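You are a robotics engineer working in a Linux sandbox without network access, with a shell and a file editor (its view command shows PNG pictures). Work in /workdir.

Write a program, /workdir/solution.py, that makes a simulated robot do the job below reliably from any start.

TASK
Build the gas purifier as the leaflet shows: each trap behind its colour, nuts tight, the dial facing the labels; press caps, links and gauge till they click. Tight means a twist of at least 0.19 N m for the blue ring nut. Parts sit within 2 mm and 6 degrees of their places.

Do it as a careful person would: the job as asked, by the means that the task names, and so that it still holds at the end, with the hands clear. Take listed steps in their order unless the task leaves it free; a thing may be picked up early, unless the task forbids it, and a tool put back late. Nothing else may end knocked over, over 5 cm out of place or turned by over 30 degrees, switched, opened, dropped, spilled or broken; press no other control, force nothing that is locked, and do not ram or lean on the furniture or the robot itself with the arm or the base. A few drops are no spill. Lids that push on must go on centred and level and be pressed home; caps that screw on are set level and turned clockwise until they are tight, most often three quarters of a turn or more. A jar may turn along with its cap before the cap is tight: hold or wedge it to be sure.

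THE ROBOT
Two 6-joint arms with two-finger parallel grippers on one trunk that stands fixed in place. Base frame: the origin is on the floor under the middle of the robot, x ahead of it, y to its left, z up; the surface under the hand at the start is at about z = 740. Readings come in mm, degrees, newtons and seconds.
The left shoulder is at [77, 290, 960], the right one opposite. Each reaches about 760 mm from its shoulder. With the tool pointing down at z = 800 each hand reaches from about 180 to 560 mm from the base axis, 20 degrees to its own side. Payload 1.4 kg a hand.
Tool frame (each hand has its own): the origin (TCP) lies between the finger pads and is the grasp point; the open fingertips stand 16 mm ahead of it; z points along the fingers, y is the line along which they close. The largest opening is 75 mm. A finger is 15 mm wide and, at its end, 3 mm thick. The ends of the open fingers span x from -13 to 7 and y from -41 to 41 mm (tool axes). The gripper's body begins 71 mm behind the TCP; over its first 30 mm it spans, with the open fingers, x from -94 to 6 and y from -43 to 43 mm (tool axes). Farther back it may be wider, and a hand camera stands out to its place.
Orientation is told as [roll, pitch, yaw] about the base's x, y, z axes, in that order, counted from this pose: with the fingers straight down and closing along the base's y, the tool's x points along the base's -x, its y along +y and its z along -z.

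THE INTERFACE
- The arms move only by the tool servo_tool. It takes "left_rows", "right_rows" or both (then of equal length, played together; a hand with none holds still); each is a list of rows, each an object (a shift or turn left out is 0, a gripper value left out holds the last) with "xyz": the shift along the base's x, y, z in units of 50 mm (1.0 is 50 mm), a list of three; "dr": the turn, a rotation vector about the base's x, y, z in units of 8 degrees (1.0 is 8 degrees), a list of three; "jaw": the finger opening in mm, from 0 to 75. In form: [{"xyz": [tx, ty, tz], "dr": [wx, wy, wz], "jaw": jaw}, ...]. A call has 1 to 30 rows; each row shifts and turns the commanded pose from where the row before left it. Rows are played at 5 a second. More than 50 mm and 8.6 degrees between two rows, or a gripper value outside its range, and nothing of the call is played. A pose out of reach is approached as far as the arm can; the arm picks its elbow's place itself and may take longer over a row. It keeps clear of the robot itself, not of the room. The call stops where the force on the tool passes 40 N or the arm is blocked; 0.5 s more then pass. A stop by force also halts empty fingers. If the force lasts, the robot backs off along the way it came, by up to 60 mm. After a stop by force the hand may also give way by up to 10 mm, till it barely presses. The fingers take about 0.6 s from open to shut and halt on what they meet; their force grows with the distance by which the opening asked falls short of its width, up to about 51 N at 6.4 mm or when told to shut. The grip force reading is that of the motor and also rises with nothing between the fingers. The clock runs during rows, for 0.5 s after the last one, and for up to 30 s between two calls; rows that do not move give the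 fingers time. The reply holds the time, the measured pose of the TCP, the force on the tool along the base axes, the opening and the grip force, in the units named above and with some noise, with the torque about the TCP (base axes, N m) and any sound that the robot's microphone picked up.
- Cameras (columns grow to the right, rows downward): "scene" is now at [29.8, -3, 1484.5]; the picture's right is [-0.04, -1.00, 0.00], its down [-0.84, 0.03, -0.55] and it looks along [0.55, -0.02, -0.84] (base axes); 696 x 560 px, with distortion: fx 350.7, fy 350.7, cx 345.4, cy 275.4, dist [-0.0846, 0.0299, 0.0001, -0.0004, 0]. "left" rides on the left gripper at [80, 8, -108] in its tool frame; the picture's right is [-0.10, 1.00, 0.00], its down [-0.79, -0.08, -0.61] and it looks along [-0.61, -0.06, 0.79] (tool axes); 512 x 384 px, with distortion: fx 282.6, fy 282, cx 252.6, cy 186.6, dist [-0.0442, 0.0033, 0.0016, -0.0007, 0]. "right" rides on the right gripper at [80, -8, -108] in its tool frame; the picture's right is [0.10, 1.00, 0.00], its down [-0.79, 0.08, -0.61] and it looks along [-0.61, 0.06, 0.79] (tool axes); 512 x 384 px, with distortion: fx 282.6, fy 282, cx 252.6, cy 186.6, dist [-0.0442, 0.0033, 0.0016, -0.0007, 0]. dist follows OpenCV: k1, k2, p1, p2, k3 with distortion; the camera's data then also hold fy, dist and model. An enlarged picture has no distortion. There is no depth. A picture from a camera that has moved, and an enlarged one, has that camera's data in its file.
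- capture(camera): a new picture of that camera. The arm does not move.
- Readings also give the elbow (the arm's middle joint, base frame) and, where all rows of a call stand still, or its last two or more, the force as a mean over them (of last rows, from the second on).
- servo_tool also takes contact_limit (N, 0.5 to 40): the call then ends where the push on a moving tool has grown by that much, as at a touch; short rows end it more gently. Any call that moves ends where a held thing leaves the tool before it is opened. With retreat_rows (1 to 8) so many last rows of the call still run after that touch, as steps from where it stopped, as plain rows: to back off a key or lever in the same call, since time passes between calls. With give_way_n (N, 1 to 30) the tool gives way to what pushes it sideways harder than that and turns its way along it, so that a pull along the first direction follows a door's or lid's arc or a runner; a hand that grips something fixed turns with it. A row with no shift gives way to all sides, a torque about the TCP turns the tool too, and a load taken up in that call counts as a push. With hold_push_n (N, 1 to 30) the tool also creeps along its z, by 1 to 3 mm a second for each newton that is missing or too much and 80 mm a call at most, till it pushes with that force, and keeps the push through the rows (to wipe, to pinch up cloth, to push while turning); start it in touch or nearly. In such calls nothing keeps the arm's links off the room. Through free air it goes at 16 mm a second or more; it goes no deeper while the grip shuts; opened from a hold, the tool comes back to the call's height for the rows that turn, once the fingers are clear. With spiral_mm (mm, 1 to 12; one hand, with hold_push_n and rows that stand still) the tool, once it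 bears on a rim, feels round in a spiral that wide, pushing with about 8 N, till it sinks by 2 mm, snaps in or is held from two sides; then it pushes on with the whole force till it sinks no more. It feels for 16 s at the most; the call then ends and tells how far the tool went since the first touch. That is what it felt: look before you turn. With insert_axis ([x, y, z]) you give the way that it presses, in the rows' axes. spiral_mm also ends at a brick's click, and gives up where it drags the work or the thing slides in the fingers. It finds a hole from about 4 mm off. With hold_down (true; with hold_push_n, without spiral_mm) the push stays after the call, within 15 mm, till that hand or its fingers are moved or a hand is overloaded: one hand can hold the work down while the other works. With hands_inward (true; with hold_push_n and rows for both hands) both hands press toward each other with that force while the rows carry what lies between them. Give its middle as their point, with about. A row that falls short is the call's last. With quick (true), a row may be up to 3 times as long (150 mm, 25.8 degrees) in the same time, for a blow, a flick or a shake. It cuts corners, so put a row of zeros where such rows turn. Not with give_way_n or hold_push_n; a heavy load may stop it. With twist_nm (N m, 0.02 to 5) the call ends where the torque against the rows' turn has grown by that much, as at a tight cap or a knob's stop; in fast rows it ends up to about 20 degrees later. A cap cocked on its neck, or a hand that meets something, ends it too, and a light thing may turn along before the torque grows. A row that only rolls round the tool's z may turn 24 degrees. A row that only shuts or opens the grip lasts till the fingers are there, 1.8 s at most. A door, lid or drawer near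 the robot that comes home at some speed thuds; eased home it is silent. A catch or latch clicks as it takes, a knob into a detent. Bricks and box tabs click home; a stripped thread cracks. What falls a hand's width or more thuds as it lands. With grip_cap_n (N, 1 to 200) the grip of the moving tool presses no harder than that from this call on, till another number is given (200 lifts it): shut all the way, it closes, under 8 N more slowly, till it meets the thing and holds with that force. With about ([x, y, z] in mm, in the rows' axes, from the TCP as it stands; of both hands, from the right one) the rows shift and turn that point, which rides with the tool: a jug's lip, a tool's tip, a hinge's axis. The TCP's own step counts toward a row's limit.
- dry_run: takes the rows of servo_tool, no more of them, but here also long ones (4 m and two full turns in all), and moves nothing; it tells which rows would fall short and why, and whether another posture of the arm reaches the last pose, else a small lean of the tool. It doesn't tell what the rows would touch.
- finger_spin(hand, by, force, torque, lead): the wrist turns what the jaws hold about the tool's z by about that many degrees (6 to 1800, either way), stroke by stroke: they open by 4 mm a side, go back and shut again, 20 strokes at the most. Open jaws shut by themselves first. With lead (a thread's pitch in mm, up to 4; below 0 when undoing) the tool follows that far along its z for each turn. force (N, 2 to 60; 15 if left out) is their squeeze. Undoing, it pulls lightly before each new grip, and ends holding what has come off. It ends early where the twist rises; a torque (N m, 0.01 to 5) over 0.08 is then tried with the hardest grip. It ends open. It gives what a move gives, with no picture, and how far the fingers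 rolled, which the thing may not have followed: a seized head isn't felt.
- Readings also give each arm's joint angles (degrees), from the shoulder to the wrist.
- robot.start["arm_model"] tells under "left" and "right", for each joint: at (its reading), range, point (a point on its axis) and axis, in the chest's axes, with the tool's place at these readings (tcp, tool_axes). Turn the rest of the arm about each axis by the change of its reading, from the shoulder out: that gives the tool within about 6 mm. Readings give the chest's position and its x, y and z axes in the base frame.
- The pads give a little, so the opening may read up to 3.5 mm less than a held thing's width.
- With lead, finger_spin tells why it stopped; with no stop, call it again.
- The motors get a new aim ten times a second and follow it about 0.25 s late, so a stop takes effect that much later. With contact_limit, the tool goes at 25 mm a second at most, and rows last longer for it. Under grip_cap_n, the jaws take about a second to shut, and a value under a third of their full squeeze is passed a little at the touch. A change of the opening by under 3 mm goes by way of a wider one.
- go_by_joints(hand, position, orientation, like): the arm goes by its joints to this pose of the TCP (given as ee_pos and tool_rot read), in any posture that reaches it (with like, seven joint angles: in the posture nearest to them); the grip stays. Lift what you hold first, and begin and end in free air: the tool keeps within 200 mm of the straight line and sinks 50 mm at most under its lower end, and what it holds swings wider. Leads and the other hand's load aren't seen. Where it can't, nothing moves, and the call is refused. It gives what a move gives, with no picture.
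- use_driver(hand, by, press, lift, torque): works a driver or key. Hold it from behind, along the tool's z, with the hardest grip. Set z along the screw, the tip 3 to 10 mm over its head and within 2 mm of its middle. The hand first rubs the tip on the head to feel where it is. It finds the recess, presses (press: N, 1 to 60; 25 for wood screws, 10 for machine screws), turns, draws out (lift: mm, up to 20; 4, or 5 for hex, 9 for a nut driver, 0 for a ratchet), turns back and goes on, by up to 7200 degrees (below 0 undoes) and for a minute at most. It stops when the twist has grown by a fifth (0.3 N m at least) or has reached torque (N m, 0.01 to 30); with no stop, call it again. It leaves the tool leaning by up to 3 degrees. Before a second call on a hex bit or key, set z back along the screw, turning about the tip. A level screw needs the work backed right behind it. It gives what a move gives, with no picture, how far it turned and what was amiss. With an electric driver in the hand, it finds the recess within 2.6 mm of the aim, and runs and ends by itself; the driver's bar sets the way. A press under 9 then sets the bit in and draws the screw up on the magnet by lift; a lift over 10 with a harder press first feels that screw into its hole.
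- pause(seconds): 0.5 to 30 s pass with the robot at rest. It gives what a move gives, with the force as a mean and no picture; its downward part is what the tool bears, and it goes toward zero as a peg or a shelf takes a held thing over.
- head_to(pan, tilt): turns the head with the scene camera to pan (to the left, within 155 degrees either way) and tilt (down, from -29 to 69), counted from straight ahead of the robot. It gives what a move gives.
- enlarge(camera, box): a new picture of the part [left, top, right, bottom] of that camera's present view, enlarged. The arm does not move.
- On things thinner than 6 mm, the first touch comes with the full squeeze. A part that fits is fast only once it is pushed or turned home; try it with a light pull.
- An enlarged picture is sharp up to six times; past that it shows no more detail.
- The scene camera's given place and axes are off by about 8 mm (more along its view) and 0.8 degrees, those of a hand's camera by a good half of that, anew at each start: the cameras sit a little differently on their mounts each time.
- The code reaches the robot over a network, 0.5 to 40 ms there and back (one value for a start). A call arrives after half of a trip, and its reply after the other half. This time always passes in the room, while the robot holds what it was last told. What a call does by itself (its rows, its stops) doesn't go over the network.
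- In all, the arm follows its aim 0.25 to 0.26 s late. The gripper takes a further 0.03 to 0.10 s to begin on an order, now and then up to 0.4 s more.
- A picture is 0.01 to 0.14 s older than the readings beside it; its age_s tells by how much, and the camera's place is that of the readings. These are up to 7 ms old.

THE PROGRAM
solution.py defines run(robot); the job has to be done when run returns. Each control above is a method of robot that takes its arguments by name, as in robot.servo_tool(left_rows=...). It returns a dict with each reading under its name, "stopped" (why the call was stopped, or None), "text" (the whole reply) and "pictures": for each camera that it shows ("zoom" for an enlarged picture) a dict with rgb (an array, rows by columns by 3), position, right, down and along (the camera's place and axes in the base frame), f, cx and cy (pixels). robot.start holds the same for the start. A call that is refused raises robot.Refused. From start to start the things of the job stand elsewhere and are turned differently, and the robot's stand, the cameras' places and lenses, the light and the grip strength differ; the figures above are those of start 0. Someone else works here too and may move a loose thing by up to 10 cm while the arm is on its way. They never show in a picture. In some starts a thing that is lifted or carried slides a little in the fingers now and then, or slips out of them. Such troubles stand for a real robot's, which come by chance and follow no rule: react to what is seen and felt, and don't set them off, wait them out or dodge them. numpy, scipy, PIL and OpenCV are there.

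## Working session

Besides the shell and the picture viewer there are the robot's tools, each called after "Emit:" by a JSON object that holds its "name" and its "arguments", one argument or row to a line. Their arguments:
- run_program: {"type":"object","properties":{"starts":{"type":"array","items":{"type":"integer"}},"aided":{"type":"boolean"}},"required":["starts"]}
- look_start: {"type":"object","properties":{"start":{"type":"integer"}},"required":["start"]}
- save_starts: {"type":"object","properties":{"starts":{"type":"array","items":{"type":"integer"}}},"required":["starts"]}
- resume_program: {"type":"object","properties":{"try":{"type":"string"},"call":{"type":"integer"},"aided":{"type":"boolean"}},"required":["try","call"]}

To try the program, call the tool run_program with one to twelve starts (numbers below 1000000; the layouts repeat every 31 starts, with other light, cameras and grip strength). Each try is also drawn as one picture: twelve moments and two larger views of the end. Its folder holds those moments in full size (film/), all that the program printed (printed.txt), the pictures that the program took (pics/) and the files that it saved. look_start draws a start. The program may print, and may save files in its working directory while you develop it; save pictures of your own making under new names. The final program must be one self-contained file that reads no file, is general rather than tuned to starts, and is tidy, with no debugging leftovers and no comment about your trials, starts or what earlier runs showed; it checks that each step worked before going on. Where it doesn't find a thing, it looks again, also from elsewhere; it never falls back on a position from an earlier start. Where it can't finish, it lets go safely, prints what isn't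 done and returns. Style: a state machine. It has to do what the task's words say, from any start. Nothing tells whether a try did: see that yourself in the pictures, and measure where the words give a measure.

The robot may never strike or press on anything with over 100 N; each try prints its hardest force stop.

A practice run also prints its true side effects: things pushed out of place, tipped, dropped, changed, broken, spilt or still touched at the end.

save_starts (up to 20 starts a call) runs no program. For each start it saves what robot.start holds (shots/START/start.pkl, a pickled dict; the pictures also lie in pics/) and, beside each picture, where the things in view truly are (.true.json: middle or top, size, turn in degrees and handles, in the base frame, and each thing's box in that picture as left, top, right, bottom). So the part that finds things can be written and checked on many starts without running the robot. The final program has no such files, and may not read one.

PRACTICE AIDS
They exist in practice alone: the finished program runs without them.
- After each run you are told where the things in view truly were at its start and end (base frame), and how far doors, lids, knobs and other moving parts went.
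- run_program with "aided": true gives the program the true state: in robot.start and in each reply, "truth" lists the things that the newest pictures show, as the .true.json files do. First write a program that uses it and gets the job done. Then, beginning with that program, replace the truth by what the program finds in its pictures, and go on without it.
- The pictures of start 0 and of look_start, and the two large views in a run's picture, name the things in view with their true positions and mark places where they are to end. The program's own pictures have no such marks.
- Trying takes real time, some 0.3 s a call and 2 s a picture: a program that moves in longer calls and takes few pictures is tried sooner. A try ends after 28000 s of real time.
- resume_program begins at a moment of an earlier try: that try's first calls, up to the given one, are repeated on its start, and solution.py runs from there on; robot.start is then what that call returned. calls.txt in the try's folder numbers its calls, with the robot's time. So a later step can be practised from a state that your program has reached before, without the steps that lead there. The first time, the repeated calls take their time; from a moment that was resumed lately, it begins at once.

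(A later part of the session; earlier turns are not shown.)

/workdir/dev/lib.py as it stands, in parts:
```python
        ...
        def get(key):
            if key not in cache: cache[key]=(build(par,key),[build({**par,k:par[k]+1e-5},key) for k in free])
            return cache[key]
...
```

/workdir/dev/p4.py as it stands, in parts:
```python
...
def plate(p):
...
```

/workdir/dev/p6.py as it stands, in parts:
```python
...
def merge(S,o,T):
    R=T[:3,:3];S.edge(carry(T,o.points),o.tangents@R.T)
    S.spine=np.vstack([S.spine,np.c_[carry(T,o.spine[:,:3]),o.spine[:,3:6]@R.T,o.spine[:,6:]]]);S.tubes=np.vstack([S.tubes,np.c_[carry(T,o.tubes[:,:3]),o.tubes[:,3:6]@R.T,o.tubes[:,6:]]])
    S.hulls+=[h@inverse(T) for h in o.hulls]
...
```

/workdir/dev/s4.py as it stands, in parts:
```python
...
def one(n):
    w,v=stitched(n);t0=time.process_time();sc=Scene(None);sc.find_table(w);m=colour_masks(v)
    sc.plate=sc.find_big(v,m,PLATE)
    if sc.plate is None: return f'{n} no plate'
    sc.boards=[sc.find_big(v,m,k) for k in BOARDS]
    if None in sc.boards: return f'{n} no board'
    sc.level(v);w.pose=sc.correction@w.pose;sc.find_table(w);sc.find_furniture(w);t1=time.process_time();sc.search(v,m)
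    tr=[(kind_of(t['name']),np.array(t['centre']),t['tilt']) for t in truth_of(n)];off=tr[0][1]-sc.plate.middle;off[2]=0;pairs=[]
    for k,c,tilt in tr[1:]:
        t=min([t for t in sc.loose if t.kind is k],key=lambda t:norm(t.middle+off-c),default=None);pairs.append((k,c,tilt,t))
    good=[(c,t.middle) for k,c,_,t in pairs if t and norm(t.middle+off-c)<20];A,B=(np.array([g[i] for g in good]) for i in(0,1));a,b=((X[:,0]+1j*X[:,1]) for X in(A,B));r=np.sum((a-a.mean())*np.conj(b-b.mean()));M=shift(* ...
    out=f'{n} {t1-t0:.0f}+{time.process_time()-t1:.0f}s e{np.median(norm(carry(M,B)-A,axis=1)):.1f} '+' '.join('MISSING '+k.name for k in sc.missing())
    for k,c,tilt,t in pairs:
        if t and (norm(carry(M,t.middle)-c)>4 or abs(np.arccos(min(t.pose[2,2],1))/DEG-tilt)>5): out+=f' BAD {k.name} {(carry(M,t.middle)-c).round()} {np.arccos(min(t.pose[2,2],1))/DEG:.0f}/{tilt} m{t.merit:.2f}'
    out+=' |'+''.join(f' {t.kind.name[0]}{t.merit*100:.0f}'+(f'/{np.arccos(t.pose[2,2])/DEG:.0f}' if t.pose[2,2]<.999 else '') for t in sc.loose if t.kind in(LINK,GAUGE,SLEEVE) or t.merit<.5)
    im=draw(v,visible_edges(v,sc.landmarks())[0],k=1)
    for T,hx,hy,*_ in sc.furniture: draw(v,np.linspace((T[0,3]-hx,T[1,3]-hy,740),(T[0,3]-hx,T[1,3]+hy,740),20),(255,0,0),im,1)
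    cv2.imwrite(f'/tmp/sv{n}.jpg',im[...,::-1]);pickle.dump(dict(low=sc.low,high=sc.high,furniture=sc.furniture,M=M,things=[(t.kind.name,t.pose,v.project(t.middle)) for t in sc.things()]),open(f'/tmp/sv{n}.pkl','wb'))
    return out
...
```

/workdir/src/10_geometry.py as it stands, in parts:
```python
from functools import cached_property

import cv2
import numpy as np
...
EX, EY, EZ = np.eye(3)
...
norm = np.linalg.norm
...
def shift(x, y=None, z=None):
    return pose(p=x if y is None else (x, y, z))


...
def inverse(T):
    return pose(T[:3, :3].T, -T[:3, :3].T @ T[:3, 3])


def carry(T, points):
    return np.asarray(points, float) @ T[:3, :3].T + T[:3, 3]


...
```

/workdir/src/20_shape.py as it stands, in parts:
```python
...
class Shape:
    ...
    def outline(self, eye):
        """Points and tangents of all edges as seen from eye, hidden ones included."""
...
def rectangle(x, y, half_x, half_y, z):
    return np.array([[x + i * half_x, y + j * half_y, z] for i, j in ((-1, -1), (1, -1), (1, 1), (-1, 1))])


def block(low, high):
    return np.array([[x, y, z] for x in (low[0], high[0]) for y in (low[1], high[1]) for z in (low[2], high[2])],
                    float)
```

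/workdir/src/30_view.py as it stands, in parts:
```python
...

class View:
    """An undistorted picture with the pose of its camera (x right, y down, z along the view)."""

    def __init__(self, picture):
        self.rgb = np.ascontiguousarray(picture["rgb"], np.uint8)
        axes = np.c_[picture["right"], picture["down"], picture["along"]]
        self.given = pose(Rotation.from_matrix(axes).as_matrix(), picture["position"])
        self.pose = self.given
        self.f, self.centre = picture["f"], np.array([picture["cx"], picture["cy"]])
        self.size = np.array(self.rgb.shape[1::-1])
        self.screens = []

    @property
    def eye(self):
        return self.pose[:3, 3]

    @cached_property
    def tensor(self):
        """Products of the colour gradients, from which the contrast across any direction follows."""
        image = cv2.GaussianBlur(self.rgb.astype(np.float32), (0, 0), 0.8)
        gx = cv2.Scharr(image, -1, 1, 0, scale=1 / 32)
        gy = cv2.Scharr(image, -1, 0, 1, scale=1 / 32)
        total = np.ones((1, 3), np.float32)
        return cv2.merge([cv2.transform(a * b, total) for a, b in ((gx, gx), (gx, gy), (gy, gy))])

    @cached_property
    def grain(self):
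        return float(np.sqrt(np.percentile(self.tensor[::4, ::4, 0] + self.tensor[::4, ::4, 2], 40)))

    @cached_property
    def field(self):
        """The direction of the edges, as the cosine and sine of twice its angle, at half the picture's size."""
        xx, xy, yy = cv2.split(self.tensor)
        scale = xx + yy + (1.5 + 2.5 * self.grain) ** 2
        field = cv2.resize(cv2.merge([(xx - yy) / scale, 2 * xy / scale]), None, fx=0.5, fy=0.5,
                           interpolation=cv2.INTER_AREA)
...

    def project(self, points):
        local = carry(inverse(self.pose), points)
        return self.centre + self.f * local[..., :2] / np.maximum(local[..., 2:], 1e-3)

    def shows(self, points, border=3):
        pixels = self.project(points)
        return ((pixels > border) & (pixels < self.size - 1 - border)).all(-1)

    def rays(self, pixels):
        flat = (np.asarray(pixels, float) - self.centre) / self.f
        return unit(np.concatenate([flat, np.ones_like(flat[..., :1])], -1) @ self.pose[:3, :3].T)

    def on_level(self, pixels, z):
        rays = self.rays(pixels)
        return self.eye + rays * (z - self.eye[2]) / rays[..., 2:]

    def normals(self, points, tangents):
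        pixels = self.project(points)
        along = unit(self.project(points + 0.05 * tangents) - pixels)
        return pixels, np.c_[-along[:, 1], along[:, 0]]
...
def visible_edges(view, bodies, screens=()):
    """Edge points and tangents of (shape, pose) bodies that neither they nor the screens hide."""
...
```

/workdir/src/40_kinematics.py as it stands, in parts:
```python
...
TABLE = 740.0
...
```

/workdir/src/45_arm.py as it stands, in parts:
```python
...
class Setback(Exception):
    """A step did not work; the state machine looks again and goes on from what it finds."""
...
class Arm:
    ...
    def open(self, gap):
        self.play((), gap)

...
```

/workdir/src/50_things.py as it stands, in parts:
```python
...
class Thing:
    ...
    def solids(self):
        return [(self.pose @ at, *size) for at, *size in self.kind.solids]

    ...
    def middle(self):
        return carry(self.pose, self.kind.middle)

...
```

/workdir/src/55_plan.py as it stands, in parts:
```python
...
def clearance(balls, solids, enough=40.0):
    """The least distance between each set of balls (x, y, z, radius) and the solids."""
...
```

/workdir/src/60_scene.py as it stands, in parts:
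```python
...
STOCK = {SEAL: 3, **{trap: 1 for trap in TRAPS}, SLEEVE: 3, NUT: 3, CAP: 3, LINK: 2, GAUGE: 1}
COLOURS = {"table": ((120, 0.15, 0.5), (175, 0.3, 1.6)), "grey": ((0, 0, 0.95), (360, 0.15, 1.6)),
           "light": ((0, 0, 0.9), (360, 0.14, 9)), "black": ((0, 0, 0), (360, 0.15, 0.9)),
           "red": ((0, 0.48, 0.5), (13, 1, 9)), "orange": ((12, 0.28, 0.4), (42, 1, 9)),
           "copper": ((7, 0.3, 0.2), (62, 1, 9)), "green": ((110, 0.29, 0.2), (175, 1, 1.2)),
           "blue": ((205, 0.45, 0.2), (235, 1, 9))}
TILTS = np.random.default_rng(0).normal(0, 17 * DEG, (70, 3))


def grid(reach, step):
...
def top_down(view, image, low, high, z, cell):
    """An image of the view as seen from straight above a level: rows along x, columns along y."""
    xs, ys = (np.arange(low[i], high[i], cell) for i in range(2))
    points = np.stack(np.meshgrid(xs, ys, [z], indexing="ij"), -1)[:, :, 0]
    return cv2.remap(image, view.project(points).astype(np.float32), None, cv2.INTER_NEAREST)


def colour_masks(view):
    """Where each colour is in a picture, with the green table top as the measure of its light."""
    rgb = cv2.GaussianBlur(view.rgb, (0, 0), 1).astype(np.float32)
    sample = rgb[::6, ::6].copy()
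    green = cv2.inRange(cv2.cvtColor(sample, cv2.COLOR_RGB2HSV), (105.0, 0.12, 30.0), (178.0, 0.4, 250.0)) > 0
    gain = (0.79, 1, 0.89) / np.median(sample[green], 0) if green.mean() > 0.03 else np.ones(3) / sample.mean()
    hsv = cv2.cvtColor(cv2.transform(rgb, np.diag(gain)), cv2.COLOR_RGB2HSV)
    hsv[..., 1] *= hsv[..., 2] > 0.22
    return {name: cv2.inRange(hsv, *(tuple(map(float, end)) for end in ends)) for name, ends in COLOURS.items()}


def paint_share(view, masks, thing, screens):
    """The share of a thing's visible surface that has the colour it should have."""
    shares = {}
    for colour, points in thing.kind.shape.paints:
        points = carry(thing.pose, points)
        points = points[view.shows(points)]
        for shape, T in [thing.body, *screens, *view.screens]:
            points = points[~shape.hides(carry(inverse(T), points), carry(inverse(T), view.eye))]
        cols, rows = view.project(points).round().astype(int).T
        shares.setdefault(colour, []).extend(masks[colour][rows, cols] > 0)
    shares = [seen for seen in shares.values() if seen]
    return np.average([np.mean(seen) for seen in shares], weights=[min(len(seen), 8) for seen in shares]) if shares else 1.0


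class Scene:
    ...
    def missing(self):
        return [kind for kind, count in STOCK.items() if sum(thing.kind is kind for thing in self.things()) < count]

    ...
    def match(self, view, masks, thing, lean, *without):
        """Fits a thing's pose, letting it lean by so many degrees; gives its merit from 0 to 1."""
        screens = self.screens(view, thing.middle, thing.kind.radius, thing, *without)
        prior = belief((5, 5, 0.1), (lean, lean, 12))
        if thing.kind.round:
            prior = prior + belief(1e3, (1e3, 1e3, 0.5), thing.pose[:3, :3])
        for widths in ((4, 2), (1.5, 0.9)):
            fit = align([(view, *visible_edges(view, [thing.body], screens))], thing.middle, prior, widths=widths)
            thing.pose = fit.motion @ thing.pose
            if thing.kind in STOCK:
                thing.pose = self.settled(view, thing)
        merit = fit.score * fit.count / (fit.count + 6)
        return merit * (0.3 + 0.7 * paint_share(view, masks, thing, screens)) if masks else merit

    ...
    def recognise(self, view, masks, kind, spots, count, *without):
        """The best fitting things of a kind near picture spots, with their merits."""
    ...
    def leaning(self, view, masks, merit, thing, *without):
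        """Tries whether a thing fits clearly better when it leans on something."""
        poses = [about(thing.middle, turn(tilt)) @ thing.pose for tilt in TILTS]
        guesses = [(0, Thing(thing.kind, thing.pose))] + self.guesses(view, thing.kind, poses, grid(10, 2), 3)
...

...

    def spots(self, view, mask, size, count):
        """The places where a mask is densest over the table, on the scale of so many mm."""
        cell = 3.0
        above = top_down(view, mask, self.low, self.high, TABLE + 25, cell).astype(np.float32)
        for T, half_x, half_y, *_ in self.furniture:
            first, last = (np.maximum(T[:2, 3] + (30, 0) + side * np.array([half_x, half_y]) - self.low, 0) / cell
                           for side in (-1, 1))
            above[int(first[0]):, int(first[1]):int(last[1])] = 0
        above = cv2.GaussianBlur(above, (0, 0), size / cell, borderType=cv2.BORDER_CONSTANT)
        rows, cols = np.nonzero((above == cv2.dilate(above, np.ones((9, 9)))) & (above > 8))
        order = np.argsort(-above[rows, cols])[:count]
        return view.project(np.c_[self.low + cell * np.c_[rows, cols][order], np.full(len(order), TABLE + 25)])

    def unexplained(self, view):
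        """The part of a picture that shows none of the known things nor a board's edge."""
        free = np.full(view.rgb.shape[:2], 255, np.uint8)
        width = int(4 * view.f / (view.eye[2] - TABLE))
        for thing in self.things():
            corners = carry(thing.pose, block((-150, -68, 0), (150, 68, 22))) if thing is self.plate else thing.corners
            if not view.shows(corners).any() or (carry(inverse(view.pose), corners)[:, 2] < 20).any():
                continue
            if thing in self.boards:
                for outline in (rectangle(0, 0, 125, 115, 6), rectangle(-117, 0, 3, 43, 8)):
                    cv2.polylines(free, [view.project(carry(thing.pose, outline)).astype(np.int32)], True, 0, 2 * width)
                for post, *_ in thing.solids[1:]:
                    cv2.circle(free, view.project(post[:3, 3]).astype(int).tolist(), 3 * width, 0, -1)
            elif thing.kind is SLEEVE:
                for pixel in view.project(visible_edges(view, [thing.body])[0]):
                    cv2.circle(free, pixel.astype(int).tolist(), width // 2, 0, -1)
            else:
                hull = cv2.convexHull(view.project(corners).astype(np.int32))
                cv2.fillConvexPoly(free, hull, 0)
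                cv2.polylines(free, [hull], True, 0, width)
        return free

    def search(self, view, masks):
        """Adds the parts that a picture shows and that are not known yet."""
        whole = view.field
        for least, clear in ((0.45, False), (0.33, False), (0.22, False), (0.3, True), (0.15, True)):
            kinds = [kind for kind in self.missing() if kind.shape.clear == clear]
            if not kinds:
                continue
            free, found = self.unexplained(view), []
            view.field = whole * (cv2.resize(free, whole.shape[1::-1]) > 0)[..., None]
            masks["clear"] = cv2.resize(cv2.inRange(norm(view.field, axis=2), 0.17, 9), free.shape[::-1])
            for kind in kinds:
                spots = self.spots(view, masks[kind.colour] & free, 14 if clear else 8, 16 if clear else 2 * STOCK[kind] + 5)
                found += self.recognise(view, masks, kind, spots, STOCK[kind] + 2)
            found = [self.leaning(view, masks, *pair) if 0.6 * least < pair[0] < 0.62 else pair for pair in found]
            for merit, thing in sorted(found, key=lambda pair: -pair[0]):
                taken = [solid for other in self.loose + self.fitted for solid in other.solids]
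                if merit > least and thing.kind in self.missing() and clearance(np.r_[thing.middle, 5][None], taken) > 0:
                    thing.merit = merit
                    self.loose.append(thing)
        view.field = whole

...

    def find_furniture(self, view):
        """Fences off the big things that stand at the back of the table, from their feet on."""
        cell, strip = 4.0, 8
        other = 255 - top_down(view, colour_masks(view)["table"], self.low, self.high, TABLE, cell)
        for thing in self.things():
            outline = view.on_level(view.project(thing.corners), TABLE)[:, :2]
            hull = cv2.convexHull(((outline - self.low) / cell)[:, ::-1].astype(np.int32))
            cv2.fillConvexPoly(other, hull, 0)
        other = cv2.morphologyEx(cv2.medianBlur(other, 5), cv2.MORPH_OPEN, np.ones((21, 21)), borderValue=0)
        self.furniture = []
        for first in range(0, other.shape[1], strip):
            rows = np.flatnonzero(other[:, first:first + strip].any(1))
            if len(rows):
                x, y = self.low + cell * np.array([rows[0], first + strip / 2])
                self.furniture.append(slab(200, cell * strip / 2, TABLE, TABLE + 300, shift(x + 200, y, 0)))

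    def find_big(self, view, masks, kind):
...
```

```bash
cd /workdir && cat dev/x8.py dev/e8.py dev/f1.py; cat L mont.py
```

```text
import pickle,time
np.set_printoptions(precision=2,suppress=True,linewidth=200)
_f=open('log.txt','w')
def log(*a): print(*a,file=_f,flush=True)
class Scene:
    def room(self,*without):
        floors=[slab(2000,2000,0,TABLE)]+[b.solids[0] for b in self.boards]
        return Room(floors,self.plate.solids+[s for b in self.boards for s in b.solids[1:]]+[s for t in self.loose+self.fitted if t not in without for s in t.solids])
    def landmarks(self,*without): return [t.body for t in [self.plate]+self.boards+self.loose+self.fitted if t not in without]
    def under(self,T): return [t for t in self.fitted if norm(t.pose[:2,3]-T[:2,3])<5]
def travel(arm,room,goal,held=np.zeros((0,3))):
    begin=arm.q;ends=arm.tool_at(np.array([begin,goal]))[:,:3,3];best=None
    for level in (0,860,900,940,990):
        for inward in (0,70):
            corners=[raised(q,max(level-p[2],0),inward) for q,p in zip((begin,goal),ends)]+[goal]
            way=np.vstack([np.linspace(a,b,n) for a,b,n in zip([begin]+corners,corners,(5,24,5))])
            free=clearance(arm.balls(way,arm.gap,held),room.floors+room.solids)
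            away=norm(arm.tool_at(way)[:,None,:3,3]-ends,axis=2)
            lack=np.max(np.minimum((free[[0,-1]]-3+0.1*away).min(1),22)-free)
            if best is None or lack<best[0]: best=lack,corners
            if lack<=0: return arm.sweep(corners)
    log('lack',best[0]);arm.sweep(best[1])
class X:
    def __init__(s,robot):
        s.link=Link(robot);s.arms=[Arm(s.link,x) for x in('left','right')];s.n=0;s.keep=[]
        sc=s.scene=Scene();tr=robot.start['truth'];sc.fitted=[];sc.loose=[]
        for t in tr:
            T=pose(turn(EZ*t['yaw']*DEG),t['centre'][:2]+[t['foot_top_z'][0]]);n=t['name']
            k=PLATE if 'plate' in n else TRAPS[n.split()[0]] if 'trap' in n else next((k for k in(SEAL,SLEEVE,NUT,CAP) if k.name in n),None)
            if k is PLATE: sc.plate=Thing(k,T)
            elif k: sc.loose.append(Thing(k,T))
        sc.boards=[Thing(BOARDS[0],shift(475,355,740)),Thing(BOARDS[1],shift(475,-255,740))]
        sc.loose+=[Thing(LINK,shift(371,-82,740)@spin(EZ,-164*DEG)),Thing(LINK,shift(628,-164,740)@spin(EZ,-115*DEG)),Thing(GAUGE,shift(337,-293,740)@spin(EZ,GYAW*DEG))]
    def truth(s,T,kind):
        c=carry(T,kind.middle);ts=[t for t in s.link.readings.get('truth',[]) if kind.name.split()[-1] in t['name']]
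        if not ts: return None
        t=min(ts,key=lambda t:norm(t['centre']-c));return 'true',(t['centre']-c).round(1),t['tilt'],t['yaw']
    def shot(s,v,tag,bodies=(),others=()):
        im=cv2.resize(v.rgb,None,fx=2,fy=2,interpolation=cv2.INTER_CUBIC)
        for u,w in (v.project(visible_edges(v,bodies,others)[0])+.5)*2-.5: cv2.circle(im,(int(u*16),int(w*16)),10,(255,255,0),-1,cv2.LINE_AA,4)
        cv2.imwrite(f'v{s.n:03d}_{tag}.jpg',im[...,::-1]);s.n+=1
    def calibrate(s,a):
        sc=s.scene;log('fingers',a.find_fingers())
        for dx,el,az,d in((0,62,0,330),(0,45,-25*a.sign,260),(0,55,30*a.sign,260)):
            p=sc.plate.middle;az=heading(p-a.root)+az*DEG;el*=DEG;R=leaning_hand(az,np.pi/2-el-20*DEG)
            T=shift(p-d*np.array([np.cos(el)*np.cos(az),np.cos(el)*np.sin(az),-np.sin(el)])-carry(R,a.mount[:3,3]))@R
            travel(a,sc.room(),np.clip(a.joints_for(T),LOWEST+.08,HIGHEST-.08));log('fix',a.fix(sc.landmarks()) is not None,a.offsets/DEG)
    def plan(s,kind,goal,rise,arms=None,things=None):
        best=(np.inf,);sc=s.scene
        for a in arms or s.arms:
            c1,T1=sc.room(*(sc.under(goal) if kind is not NUT else ())).holds(a,kind,goal,rise,12)
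            for t in things or sc.loose:
                if t.kind is kind:
                    c0,T0=sc.room(t).holds(a,kind,t.pose,40,16);c=c0+2*c1;i=c.argmin()
                    if c[i]<best[0]: best=c[i],a,t,i,T0[i],T1[i]
        log(kind.name,'plan',best[0],best[1].side,best[2].pose[:3,3],best[3],np.arccos(-best[4][2,2])/DEG);return best[1:]
    def fetch(s,a,t,i,T):
        sc=s.scene;G=t.kind.grasps[i];t.pose=T@inverse(G);w=t.kind.widths[i]
        for b in s.arms:
            if b is not a and norm(b.q-b.home)>.2: travel(b,sc.room(),b.home)
        travel(a,sc.room(),a.joints_for(shift(0,0,40+max(0,t.corners[:,2].max()-T[2,3]-10))@T));a.open(min(75,w+16))
        v=a.fix(sc.landmarks());log(' fix',v is not None)
        v=a.look(t.middle+1.3*(t.corners-t.middle))
        f=seek([(v,*visible_edges(v,[t.body],sc.landmarks(t)))],t.middle,belief((3,3,1),(.3,.3,.1 if t.kind.round else 4)))
        log(' part',round(f.score,2),screw_of(f.motion,t.middle)[:3]);t.pose=f.motion@t.pose;T=t.pose@G;s.shot(v,'hover',[t.body])
        a.glide(T,10,rest=1);log(' miss',a.tool[:3,3]-T[:3,3])
        a.play((),0,1);H=inverse(a.tool)@t.pose;H[1,3]=inverse(G)[1,3];a.glide(shift(0,0,35)@T,10);log(' gap',a.gap);sc.loose.remove(t)
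        return H
    def in_hand(s,a,kind,H):
        T=a.tool@H;m=carry(T,kind.middle);v=a.look(m+1.2*(carry(T,kind.corners)-m));tool=a.tool
        v.pose=tool@a.mount;v.screens=a.screens(False);T=tool@H
        f=seek([(v,*visible_edges(v,[(kind.shape,T)]))],carry(tool,(0,0,8)),belief((2.5,.5,2.5),(1,3,.5),tool[:3,:3]))
        H2=inverse(tool)@f.motion@T;d=screw_of(H2@inverse(H),np.array((0,0,8)));s.shot(v,'hand',[(kind.shape,f.motion@T)])
        log(' in hand',round(f.score,2),f.count,d[:3],d[3:]/DEG);return H2
    def where(s,a,kind,H,goal,tag):
        v=a.fix(s.scene.landmarks(),[(kind.shape,a.tool@H)])
        if v:
            f=seek([(v,*visible_edges(v,[(kind.shape,a.tool@H)],s.scene.landmarks()))],carry(a.tool,(0,0,8)),belief((1.5,.3,1.5),(1,1.5,.3),a.tool[:3,:3]));H[:]=inverse(a.tool)@f.motion@a.tool@H
        T=a.tool@H;d=screw_of(T@inverse(goal),goal[:3,3])
        if v: s.shot(v,tag,s.scene.landmarks()+[(kind.shape,T)])
        log(' ',tag,v is not None,d[:3],d[3:]/DEG,s.truth(T,kind),'F',a.reading('ft_force'),s.link.sounds);return d
    def insert(s,a,kind,H,goal,entry,sure):
        sc=s.scene;travel(a,sc.room(),a.joints_for(shift(0,0,entry+22)@goal@inverse(H)),carry(H,kind.corners));a.play((),rest=1)
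        H=s.in_hand(a,kind,H);s.where(a,kind,H,goal,'hover');bias=np.zeros(3)
        for k in range(7):
            a.run_up(shift(bias+(entry+4)*EZ)@goal@inverse(H),4+sure+2.5 if k else 0);d=s.where(a,kind,H,goal,'peck')
            if d[2]<entry-sure: break
            bias[:2]-=(.8 if k==0 else .6)*d[:2]
            if k==0: bias[2]-=.7*(d[2]-entry-4)
        return H,bias
    def leave(s,a,kind,goal,up):
        a.play((),min(75,a.gap+13),1);a.glide(shift(0,0,up)@a.tool,10);s.scene.fitted.append(Thing(kind,goal));log(' left',s.truth(goal,kind),s.link.sounds,s.link.readings['time'])
        v=a.fix(s.scene.landmarks())
        if v: s.shot(v,'left',s.scene.landmarks())
    def simple(s,kind,xy,z,entry,sure,release,up):
        goal=s.scene.plate.pose@shift(*xy,z);a,t,i,T0,T1=s.plan(kind,shift(0,0,release)@goal,entry+22-release)
        goal=shift(0,0,-release)@T1@inverse(kind.grasps[i]);a.aim=None
        H=s.fetch(a,t,i,T0);H,bias=s.insert(a,kind,H,goal,entry,sure)
        if entry-sure-release>8: a.glide(shift(bias+release*EZ)@goal@inverse(H),6,rest=1);s.where(a,kind,H,goal,'down')
        s.leave(a,kind,goal,up)
    def save(s,name):
        st=dict(arms=[{k:v for k,v in a.__dict__.items() if k!='link'} for a in s.arms],plate=s.scene.plate.pose,**{n:[(t.kind.name,t.pose) for t in getattr(s.scene,n)] for n in('loose','fitted')})
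        pickle.dump(st,open(name+'.pkl','wb'));log('SAVED',name,s.link.readings['time'])
    def load(s,path):
        st=pickle.load(open(path,'rb'));K={k.name:k for k in(SEAL,SLEEVE,NUT,CAP,LINK,GAUGE,*TRAPS.values())}
        for a,d in zip(s.arms,st['arms']): a.__dict__.update(d)
        s.scene.plate=Thing(PLATE,st['plate'])
        for n in('loose','fitted'): setattr(s.scene,n,[Thing(K[k],T) for k,T in st[n]])
_play=Arm.play
def play(s,commands,jaw=None,rest=0):
    q0=s.q
    try: _play(s,commands,jaw,rest)
    except Setback:
        log(s.link.readings['text'][:700]);log(q0/DEG);log(np.array(commands)/DEG);log(s.q/DEG);raise
Arm.play=play
def run(robot):
    import traceback
    if 'left' not in robot.start.get('pictures',{}): robot.start['pictures']={c:robot.capture(camera=c)['pictures'][c] for c in('left','right','scene')}
    try: body(robot)
    except Exception: log(traceback.format_exc()[-700:])
def strokes(s,nut):
    best=(0,);turns=np.array([spin(EZ,k*5*DEG) for k in range(72)])
    for a in s.arms:
        tools=nut.pose@turns[:,None]@NUT.grasps;c=s.scene.room(nut).costs(a,tools,68,1)
        for g in range(c.shape[1]):
            for n in range(4,19):
                w=np.max([np.roll(c[:,g],-k) for k in range(n+1)],0);k=w.argmin();m=np.log(n)*3-w[k]+10
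                if m>best[0]: best=m,a,g,n,nut.pose@turns[(k+n)%72]
    log('strokes',best[1].side,PITCHES[best[2]]/DEG,best[3]*5);return best[1:]
def tighten(s,nut,count):
    a,g,n,N=strokes(s,nut);G=NUT.grasps[g];sc=s.scene;a.aim=None
    for b in s.arms:
        if b is not a and norm(b.q-b.home)>.2: travel(b,sc.room(),b.home)
    mid=N@spin(EZ,-n*2.5*DEG)@G;travel(a,sc.room(),a.joints_for(shift(0,0,110)@mid));a.open(72);a.fix(sc.landmarks());a.glide(shift(0,0,30)@mid,12,rest=1)
    def see(tag):
        v=a.fix(sc.landmarks(nut),[nut.body])
        if v is None: return log('nofix')
        f=seek([(v,*visible_edges(v,[nut.body],sc.landmarks(nut)))],nut.middle,belief((.3,.3,.7),(.3,.3,.1)));nut.pose=f.motion@nut.pose;s.shot(v,tag,sc.landmarks());return round(f.score,2),round(nut.pose[2,3]-740,2)
    log(see('nut'));N[2,3]=nut.pose[2,3];a.glide(N@spin(EZ,-n*2.5*DEG)@G,8)
    def arc(a0,a1,step): return a.joints_for(np.array([N@spin(EZ,-x*DEG)@G for x in np.linspace(a0,a1,int(abs(a1-a0)/step)+2)[1:]]))
    at=n*2.5
    for k in range(count):
        a.follow(arc(at,0,6),rest=1);a.play((),0);m=[]
        for at in range(5,n*5+1,5):
            a.follow(arc(at-5,at,6),rest=0);m.append(float(a.reading('moment')[2]))
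            if m[-1]>LIMIT: break
        log(k,m,s.truth(nut.pose,NUT)[1:],s.link.sounds);a.relax();a.play((),68)
        if m[-1]>LIMIT: break
    a.follow(arc(at,n*2.5,6),rest=1);log(see('nut'));a.glide(shift(0,0,110)@a.tool,12)
def clicker(s,kind,xy,z,entry,sure):
    goal=s.scene.plate.pose@shift(*xy,z);a,t,i,T0,T1=s.plan(kind,goal,entry+22)
    goal=T1@inverse(kind.grasps[i]);a.aim=None
    H=s.fetch(a,t,i,T0);H,bias=s.insert(a,kind,H,goal,entry,sure)
    press(s,a,kind,H,goal)
def press(s,a,kind,H,goal):
    for F in (3,6,9,12,16,20,25,30):
        T=a.tool;q=a.joints_for(shift(0,0,-1)@T);s.link.sounds.clear();a.follow([q]*3,a.loads([q]*3,(0,0,-F),carry(H,(0,0,5))),rest=1)
        s.where(a,kind,H,goal,f'press{F}')
        if s.link.sounds: break
    a.relax();s.leave(a,kind,goal,45)
def regrip(s,t):
    sc=s.scene;(c,T),a=min(((sc.room(t,*sc.under(t.pose)).holds(a,t.kind,t.pose,40,14),a) for a in s.arms),key=lambda x:x[0][0].min());i=c.argmin();T=T[i];a.aim=None
    for b in s.arms:
        if b is not a and norm(b.q-b.home)>.2: travel(b,sc.room(),b.home)
    travel(a,sc.room(),a.joints_for(shift(0,0,40)@T));a.open(t.kind.widths[i]+14);a.fix(sc.landmarks());a.glide(T,10,rest=1);a.play((),0,1);sc.fitted.remove(t);return a,inverse(a.tool)@t.pose
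def photos(s,things):
    sc=s.scene;keep=[]
    for a in s.arms:
        for b in s.arms:
            if b is not a and norm(b.q-b.home)>.2: travel(b,sc.room(),b.home)
        a.open(75)
        for el,az,d in((62,0,220),(45,-35,190),(45,35,190),(25,0,180),(25,-40,190),(25,40,190),(40,0,170)):
            p=sc.plate.middle+50*EZ;az=heading(p-a.root)+az*DEG;el*=DEG;R=leaning_hand(az,np.pi/2-el-25*DEG)
            T=shift(p-d*np.array([np.cos(el)*np.cos(az),np.cos(el)*np.sin(az),-np.sin(el)])-carry(R,a.mount[:3,3]))@R
            for k in range(9):
                q=np.clip(a.joints_for(T),LOWEST+.08,HIGHEST-.08)
                if clearance(a.balls(q,75),sc.room().solids)>25: break
                T=shift(-15*np.array([np.cos(el)*np.cos(az),np.cos(el)*np.sin(az),-np.sin(el)]))@T
            travel(a,sc.room(),q);a.play((),rest=3);v=a.fix(sc.landmarks())
            if v is None: continue
            keep.append(('wide',v))
            for t in things:
                if v.shows(t.middle,25): keep.append((t.kind.name,a.look(t.middle+1.3*(t.corners-t.middle))))
    for _,v in keep: v._tensor=None
    pickle.dump([(t,v.__dict__|{'screens':[]}) for t,v in keep],open('data.pkl','wb'))
GYAW=-168;LIMIT=2
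def body(robot):
    s=X(robot);s.load('/workdir/runs/027_start9/links.pkl');sc=s.scene
    cap,l1,l2=sc.fitted[-3:];cap.pose[2,3]=860.5
    for t in cap,l1:
        a,H=regrip(s,t);press(s,a,t.kind,H,t.pose)
    clicker(s,GAUGE,(-108,-30),23.5,9.5,3)
    s.save('gauge');photos(s,sc.fitted[-5:]+[t for t in sc.fitted if t.kind is SLEEVE][::2])
    t=Thing(SOCKET,sc.plate.pose@shift(*SOCKETS[0],0));sc.fitted.append(t)
    a=s.arms[1];c,T=sc.room(t).holds(a,SOCKET,t.pose,60,14);i=c.argmin();T=T[i];log(c)
    travel(a,sc.room(),a.joints_for(shift(0,0,110)@T));a.open(60);a.fix(sc.landmarks());a.glide(shift(0,0,25)@T,10,rest=1);a.fix(sc.landmarks());a.glide(T,10,rest=1);a.play((),0,1)
    path=a.line(shift(40,-110,0)@a.tool,4);a.follow(path,a.loads(path,7*unit((40,-110,0)),(0,0,13)),rest=2);log(a.reading('ft_force'));a.relax();a.open(60);a.glide(shift(0,0,110)@a.tool)
from lib import *
import time
class FakeArm(Arm):
    def __init__(s,side): s.side=side;s.sign=1 if side=='left' else -1;s.base=np.eye(4);s.offsets=np.zeros(6)
arms=[FakeArm('left'),FakeArm('right')]
def pitch_of(T): return np.arccos(-T[2,2])/DEG
def report(P):
    plate=Thing(PLATE,P);done=[];out=[]
    def room(extra=()): return Room([slab(2000,2000,0,TABLE)],plate.solids+[s for t in done for s in t.solids]+list(extra))
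    def job(kind,at,up,rise):
        s=''
        for a in arms:
            c,T=room().holds(a,kind,P@shift(0,0,up)@at,rise,9);i=c.argmin();s+='--' if not np.isfinite(c[i]) else '%02d'%pitch_of(T[i]);s+='/'
        out.append(s[:-1]);done.append(Thing(kind,P@at))
    for kind,z,up,rise in((SEAL,28,8,30),(TRAPS['green'],33,0,35),(SLEEVE,36,0,110),(NUT,29,20,100),(CAP,116,0,35)):
        for xy in SOCKETS:
            n=len(done);own=[t for t in done if norm(t.pose[:2,3]-carry(P,(*xy,0))[:2])<1]
            if kind is not NUT: done[:]=[t for t in done if t not in own]
            job(kind,shift(*xy,z),up,rise)
            if kind is not NUT: done+=own
            else:
                nut=done.pop();best=(0,)
                for a in arms:
                    tools=P@shift(*xy,z)@np.array([spin(EZ,k*5*DEG) for k in range(72)])[:,None]@NUT.grasps
                    ok=np.isfinite(room().costs(a,tools,66,1))
                    for g in range(ok.shape[1]):
                        r=max(map(len,''.join('x' if v else ' ' for v in np.r_[ok[:,g],ok[:,g]]).split(' ')))
                        best=max(best,(5*(r-1),a.side[0],round(PITCHES[g]/DEG)))
                out[-1]+='(%s)'%''.join(map(str,best));done.append(nut)
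        out.append('|')
        if kind not in(SEAL,NUT): del out[-4:]
    for x in(-42,42): job(LINK,shift(x,-30,23.5),0,30)
    job(GAUGE,shift(-108,-30,23.5),0,30)
    return ' '.join(out)
if __name__=='__main__':
  t0=time.time()
  for n in range(31):
    t=truth_of(n);p=t[0];sx=min(x['centre'][0] for x in t if 'seal' in x['name'])
    print(n,[int(v) for v in p['centre'][:2]+[p['yaw'],sx-150]],report(pose(turn(EZ*p['yaw']*DEG),p['centre'][:2]+[740])))
  print(time.time()-t0,len(HAND_BALLS))
#!/bin/sh
cat $(ls -d /workdir/runs/*$1 | tail -1)/log.txt | sed "s/  */ /g;s/\[ /[/g;s/ \]/]/g;s/array//g;s/'true', //g;s/np.float64//g;s/ ,/,/g"
import sys
from PIL import Image, ImageDraw
def mont(files,out,cols=2,scale=1.0,label=True):
    ims=[Image.open(f).convert('RGB') if isinstance(f,str) else Image.fromarray(f) for f in files]
    if scale!=1: ims=[i.resize((int(i.width*scale),int(i.height*scale)),Image.LANCZOS) for i in ims]
    w=max(i.width for i in ims);h=max(i.height for i in ims)
    rows=(len(ims)+cols-1)//cols
    W=Image.new('RGB',(w*cols,h*rows))
    d=ImageDraw.Draw(W)
    for k,i in enumerate(ims):
        W.paste(i,((k%cols)*w,(k//cols)*h))
        if label and isinstance(files[k],str): d.text(((k%cols)*w+2,(k//cols)*h+2),files[k].split('/')[-1][:-4],fill=(255,255,0))
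    W.save(out)
if __name__=='__main__':
    mont(sys.argv[4:],sys.argv[1],int(sys.argv[2]),float(sys.argv[3]))
```

View /tmp/sv15.jpg

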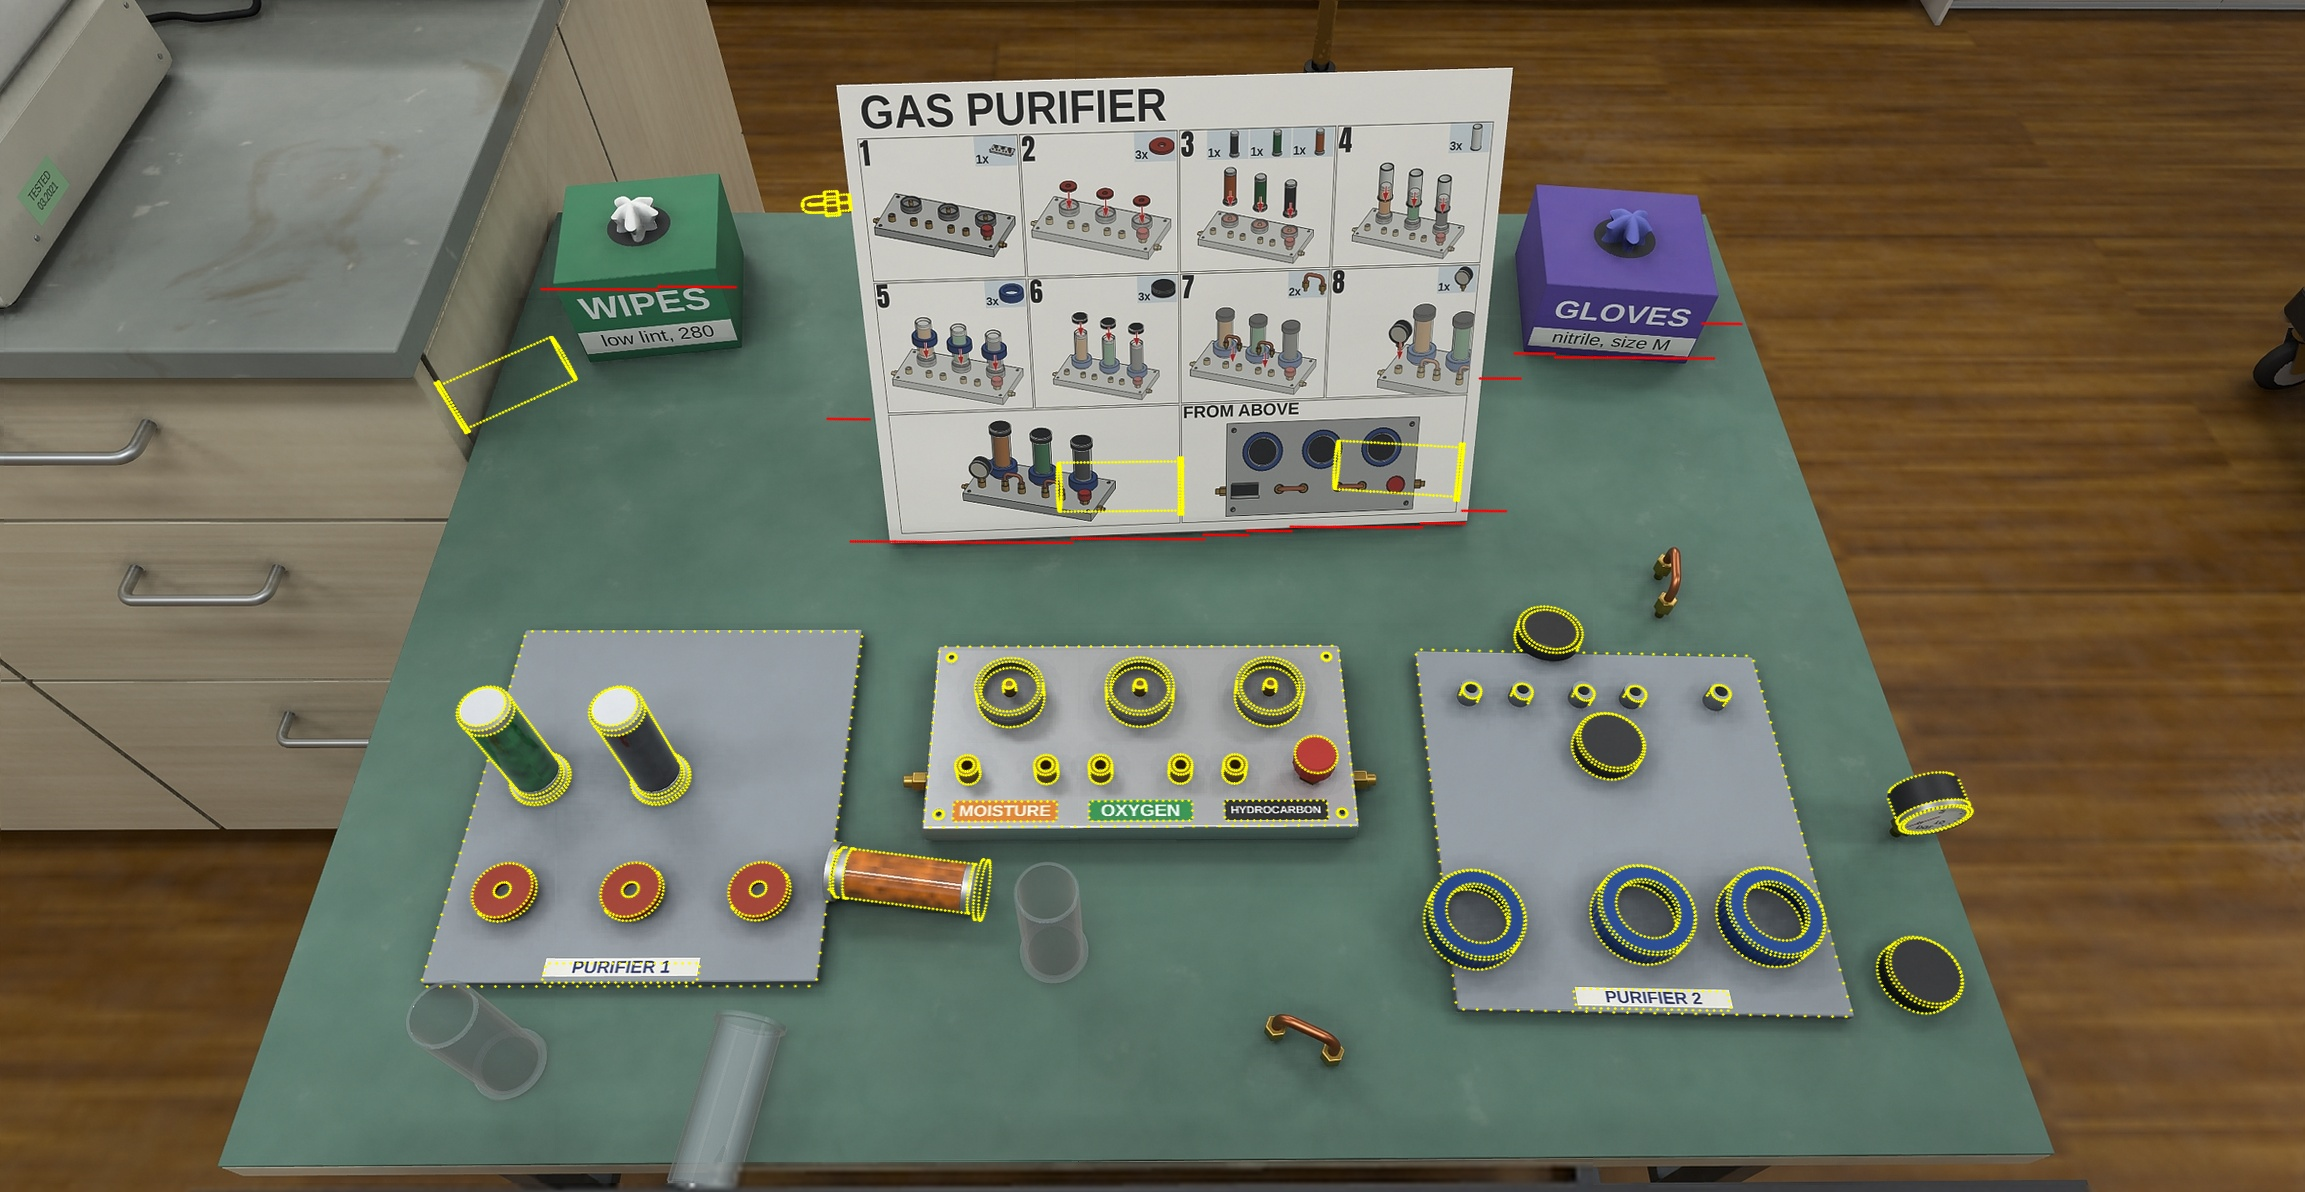

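```bash
cd /workdir && python3 - <<'E'
import re
p='src/30_view.py';s=open(p).read()
s=s.replace('''        self.screens = []

''','''        self.screens, self.free = [], None

''',1)
s=s.replace('''        image = cv2.GaussianBlur(self.rgb.astype(np.float32), (0, 0), 0.8)
        gx = cv2.Scharr(image, -1, 1, 0, scale=1 / 32)
        gy = cv2.Scharr(image, -1, 0, 1, scale=1 / 32)
        total = np.ones((1, 3), np.float32)
        return cv2.merge([cv2.transform(a * b, total) for a, b in ((gx, gx), (gx, gy), (gy, gy))])
''','''        tensor = np.zeros(self.rgb.shape, np.float32)
        for channel in cv2.split(self.rgb):
            image = cv2.GaussianBlur(channel.astype(np.float32), (0, 0), 0.8)
            gx, gy = cv2.Scharr(image, -1, 1, 0, scale=1 / 32), cv2.Scharr(image, -1, 0, 1, scale=1 / 32)
            for i, (a, b) in enumerate(((gx, gx), (gx, gy), (gy, gy))):
                tensor[..., i] += a * b
        return tensor
''')
s=s.replace('''    def shows(self, points, border=3):
        pixels = self.project(points)
        return ((pixels > border) & (pixels < self.size - 1 - border)).all(-1)
''','''    def shows(self, points, border=3):
        """Which points lie in the picture, and in its free part if it has one."""
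        pixels = self.project(points)
        inside = ((pixels > border) & (pixels < self.size - 1 - border)).all(-1)
        if self.free is not None:
            cols, rows = pixels[inside].round().astype(int).T
            inside[inside] = self.free[rows, cols] > 0
        return inside

    def only(self, free):
        """The same view, cut down to a mask."""
        field, part = self.field, copy(self)
        part.free, part.field = free, field * (cv2.resize(free, field.shape[1::-1]) > 0)[..., None]
        return part
''')
s=s.replace('''    def project(self, points):''','''    @cached_property
    def colours(self):
        """Where each colour is, with the green table top as the measure of the light."""
        rgb = cv2.GaussianBlur(self.rgb, (0, 0), 1).astype(np.float32)
        sample = rgb[::6, ::6].copy()
        green = cv2.inRange(cv2.cvtColor(sample, cv2.COLOR_RGB2HSV), (105.0, 0.12, 30.0), (178.0, 0.4, 250.0)) > 0
        rgb *= (0.79, 1, 0.89) / np.median(sample[green], 0) if green.mean() > 0.03 else 1 / sample.mean()
        hsv = cv2.cvtColor(rgb, cv2.COLOR_RGB2HSV)
        hsv[..., 1] *= hsv[..., 2] > 0.22
        return {name: cv2.inRange(hsv, *(tuple(map(float, end)) for end in ends)) for name, ends in COLOURS.items()}

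    def project(self, points):''',1)
s=s.replace('''class View:''','''COLOURS = {"table": ((120, 0.15, 0.5), (175, 0.3, 1.6)), "grey": ((0, 0, 0.95), (360, 0.15, 1.6)),
           "light": ((0, 0, 0.9), (360, 0.14, 9)), "black": ((0, 0, 0), (360, 0.15, 0.9)),
           "red": ((0, 0.48, 0.5), (13, 1, 9)), "orange": ((12, 0.28, 0.4), (42, 1, 9)),
           "copper": ((7, 0.3, 0.2), (62, 1, 9)), "green": ((110, 0.29, 0.2), (175, 1, 1.2)),
           "blue": ((205, 0.45, 0.2), (235, 1, 9))}


class View:''',1)
open(p,'w').write(s)
p='src/10_geometry.py';s=open(p).read();s=s.replace('from functools','from copy import copy\nfrom functools',1);open(p,'w').write(s)
p='src/60_scene.py';s=open(p).read()
a=s.index('COLOURS = ');b=s.index('TILTS');s=s[:a]+s[b:]
a=s.index('def colour_masks');b=s.index('def paint_share');s=s[:a]+'''def cover(mask, view, points, value, width=0):
    """Fills the outline of the points in a mask of the view."""
    if (carry(inverse(view.pose), points)[:, 2] > 20).all():
        hull = cv2.convexHull(view.project(points).astype(np.int32))
        cv2.fillConvexPoly(mask, hull, value)
        cv2.polylines(mask, [hull], True, value, max(width, 1))


'''+s[b:]
s=s.replace('view, masks, ','view, ').replace('view, masks)','view)').replace('masks[colour]','view.colours[colour]').replace('colour_masks(view)','view.colours')
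s=s.replace(''' if masks else merit''','')
s=s.replace('''        merit = fit.score * fit.count / (fit.count + 6)
''','''        merit = fit.score * fit.count / (fit.count + 0.04 * len(thing.kind.shape.points) + 4)
''')
a=s.index('    def spots(');b=s.index('    def find_furniture')
s=s[:a]+'''    def spots(self, view, mask, size, count):
        """The places where a mask is densest over the table, on the scale of so many mm."""
        above = top_down(view, mask, self.low, self.high, TABLE, CELL) & self.open_table
        above = cv2.GaussianBlur(above.astype(np.float32), (0, 0), size / CELL, borderType=cv2.BORDER_CONSTANT)
        rows, cols = np.nonzero((above == cv2.dilate(above, np.ones((9, 9)))) & (above > 8))
        order = np.argsort(-above[rows, cols])[:count]
        return view.project(np.c_[self.low + CELL * np.c_[rows, cols][order], np.full(len(order), TABLE)])

    def unexplained(self, view, changed):
        """The part of a picture that shows no known thing, nor the edge of a board or of the table."""
        free = np.full(view.rgb.shape[:2], 255, np.uint8)
        width = int(3 * view.f / (view.eye[2] - TABLE))
        borders = [self.outline] + [carry(board.pose, rectangle(0, 0, 125, 114.6, 8)) for board in self.boards]
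        for border in borders:
            for a, b in zip(border, np.roll(border, 1, 0)):
                for p, q in pairwise(np.linspace(a, b, 9)):
                    cover(free, view, [p, q, p - 8 * EZ, q - 8 * EZ], 0, width * (3 if border is self.outline else 1))
        for board in self.boards:
            cover(free, view, carry(board.pose, rectangle(-117, 0, 6, 45, 8)), 0, width)
        for T, half_x, half_y, rounding, half_z in (self.furniture + self.plate.solids
                                                    + [post for board in self.boards for post in board.solids[1:]]):
            size = np.array([half_x + rounding, half_y + rounding, half_z])
            cover(free, view, carry(T, block(-size, size)), 0, width)
        free |= changed
        for thing in self.loose + self.fitted:
            if thing.kind.shape.clear:
                for pixel in view.project(visible_edges(view, [thing.body])[0]):
                    cv2.circle(free, pixel.astype(int).tolist(), width, 0, -1)
            else:
                cover(free, view, thing.corners, 0, width)
        return free

    def plausible(self, thing):
        """Whether a thing would be over the table and not inside another."""
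        taken = self.furniture + [solid for other in self.loose + self.fitted for solid in other.solids]
        return (cv2.pointPolygonTest(self.outline[:, :2].astype(np.float32), thing.middle[:2], True) > -5
                and clearance(np.r_[thing.middle, 5][None], taken) > 0)

    def search(self, whole, changed=0):
        """Adds the parts that a picture shows and that are not known yet."""
        colours = whole.colours
        for least, clear in ((0.45, False), (0.33, False), (0.22, False), (0.3, True), (0.15, True)):
            kinds = [kind for kind in self.missing() if kind.shape.clear == clear]
            if not kinds:
                continue
            view, found = whole.only(self.unexplained(whole, changed)), []
            edgy = cv2.resize(cv2.inRange(norm(view.field, axis=2), 0.17, 9), view.size)
            for kind in kinds:
                spots = self.spots(view, colours.get(kind.colour, edgy) & view.free, 14 if clear else 8,
                                   16 if clear else 2 * STOCK[kind] + 5)
                found += self.recognise(view, kind, spots, STOCK[kind] + 2)
            found = [self.leaning(view, *pair) if 0.6 * least < pair[0] < 0.62 else pair for pair in found]
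            for merit, thing in sorted(found, key=lambda pair: -pair[0]):
                if merit > least and thing.kind in self.missing() and self.plausible(thing):
                    thing.merit = merit
                    self.loose.append(thing)

    def find_table(self, view):
        low, cell = np.array([60.0, -900]), 2.0
        above = top_down(view, view.colours["table"], low, (1300, 900), TABLE, cell)
        above = cv2.morphologyEx(above, cv2.MORPH_OPEN, np.ones((8, 8)))
        _, labels, stats, _ = cv2.connectedComponentsWithStats(cv2.morphologyEx(above, cv2.MORPH_CLOSE, np.ones((31, 31))))
        if len(stats) < 2:
            raise Setback("no table in view")
        cells = np.argwhere(labels == 1 + stats[1:, cv2.CC_STAT_AREA].argmax())
        corners = low + cell * cv2.boxPoints(cv2.minAreaRect(cells))
        self.outline = np.c_[corners, np.full(4, TABLE)]
        self.low, self.high = corners.min(0), corners.max(0)

'''+s[b:]
s=s.replace('''TABLE, TABLE + 300, shift(x + 200, y, 0)))
''','''TABLE, TABLE + 300, shift(x + 198, y, 0)))
        top = np.zeros(view.rgb.shape[:2], np.uint8)
        cover(top, view, self.outline, 255)
        for T, half_x, half_y, *_ in self.furniture:
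            cover(top, view, rectangle(*T[:2, 3], half_x, half_y, TABLE), 0)
        self.open_table = cv2.erode(top_down(view, top, self.low, self.high, TABLE, CELL), np.ones((5, 5)), borderValue=0)
        self.open_table[int((REACH - self.low[0]) / CELL):] = 0
''')
s=s.replace('masks[kind.colour]','view.colours[kind.colour]').replace('TILTS = ','CELL, REACH = 3.0, 900.0\nTILTS = ')
open(p,'w').write(s)
p='src/10_geometry.py';s=open(p).read();s=s.replace('cached_property\n','cached_property\nfrom itertools import pairwise\n',1);open(p,'w').write(s)
p='dev/s4.py';s=open(p).read();s=s.replace(';m=colour_masks(v)','').replace('v,m,','v,').replace('(v,m)','(v)');open(p,'w').write(s)
E
cd dev && time python3 s4.py 2>&1 | tail -40
```

```text
multiprocessing.pool.RemoteTraceback: 
"""
Traceback (most recent call last):
  File "/workdir/dev/s4.py", line 5, in one
    sc.plate=sc.find_big(v,PLATE)
             ~~~~~~~~~~~^^^^^^^^^
  File "/workdir/src/60_scene.py", line 246, in find_big
    spots = self.spots(view, view.colours[kind.colour], 6 if kind is PLATE else 60, 5)
  File "/workdir/src/60_scene.py", line 156, in spots
    above = top_down(view, mask, self.low, self.high, TABLE, CELL) & self.open_table
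                                                                     ^^^^^^^^^^^^^^^
AttributeError: 'Scene' object has no attribute 'open_table'
"""

The above exception was the direct cause of the following exception:

Traceback (most recent call last):
  File "/workdir/dev/s4.py", line 26, in <module>
    for o in p.imap(one,[int(a) for a in sys.argv[1:]] or range(31)): print(o,flush=True)
             ~~~~~~^^^^^^^^^^^^^^^^^^^^^^^^^^^^^^^^^^^^^^^^^^^^^^^^^
AttributeError: 'Scene' object has no attribute 'open_table'
real	0m1.099s
user	0m1.322s
sys	0m0.203s
```

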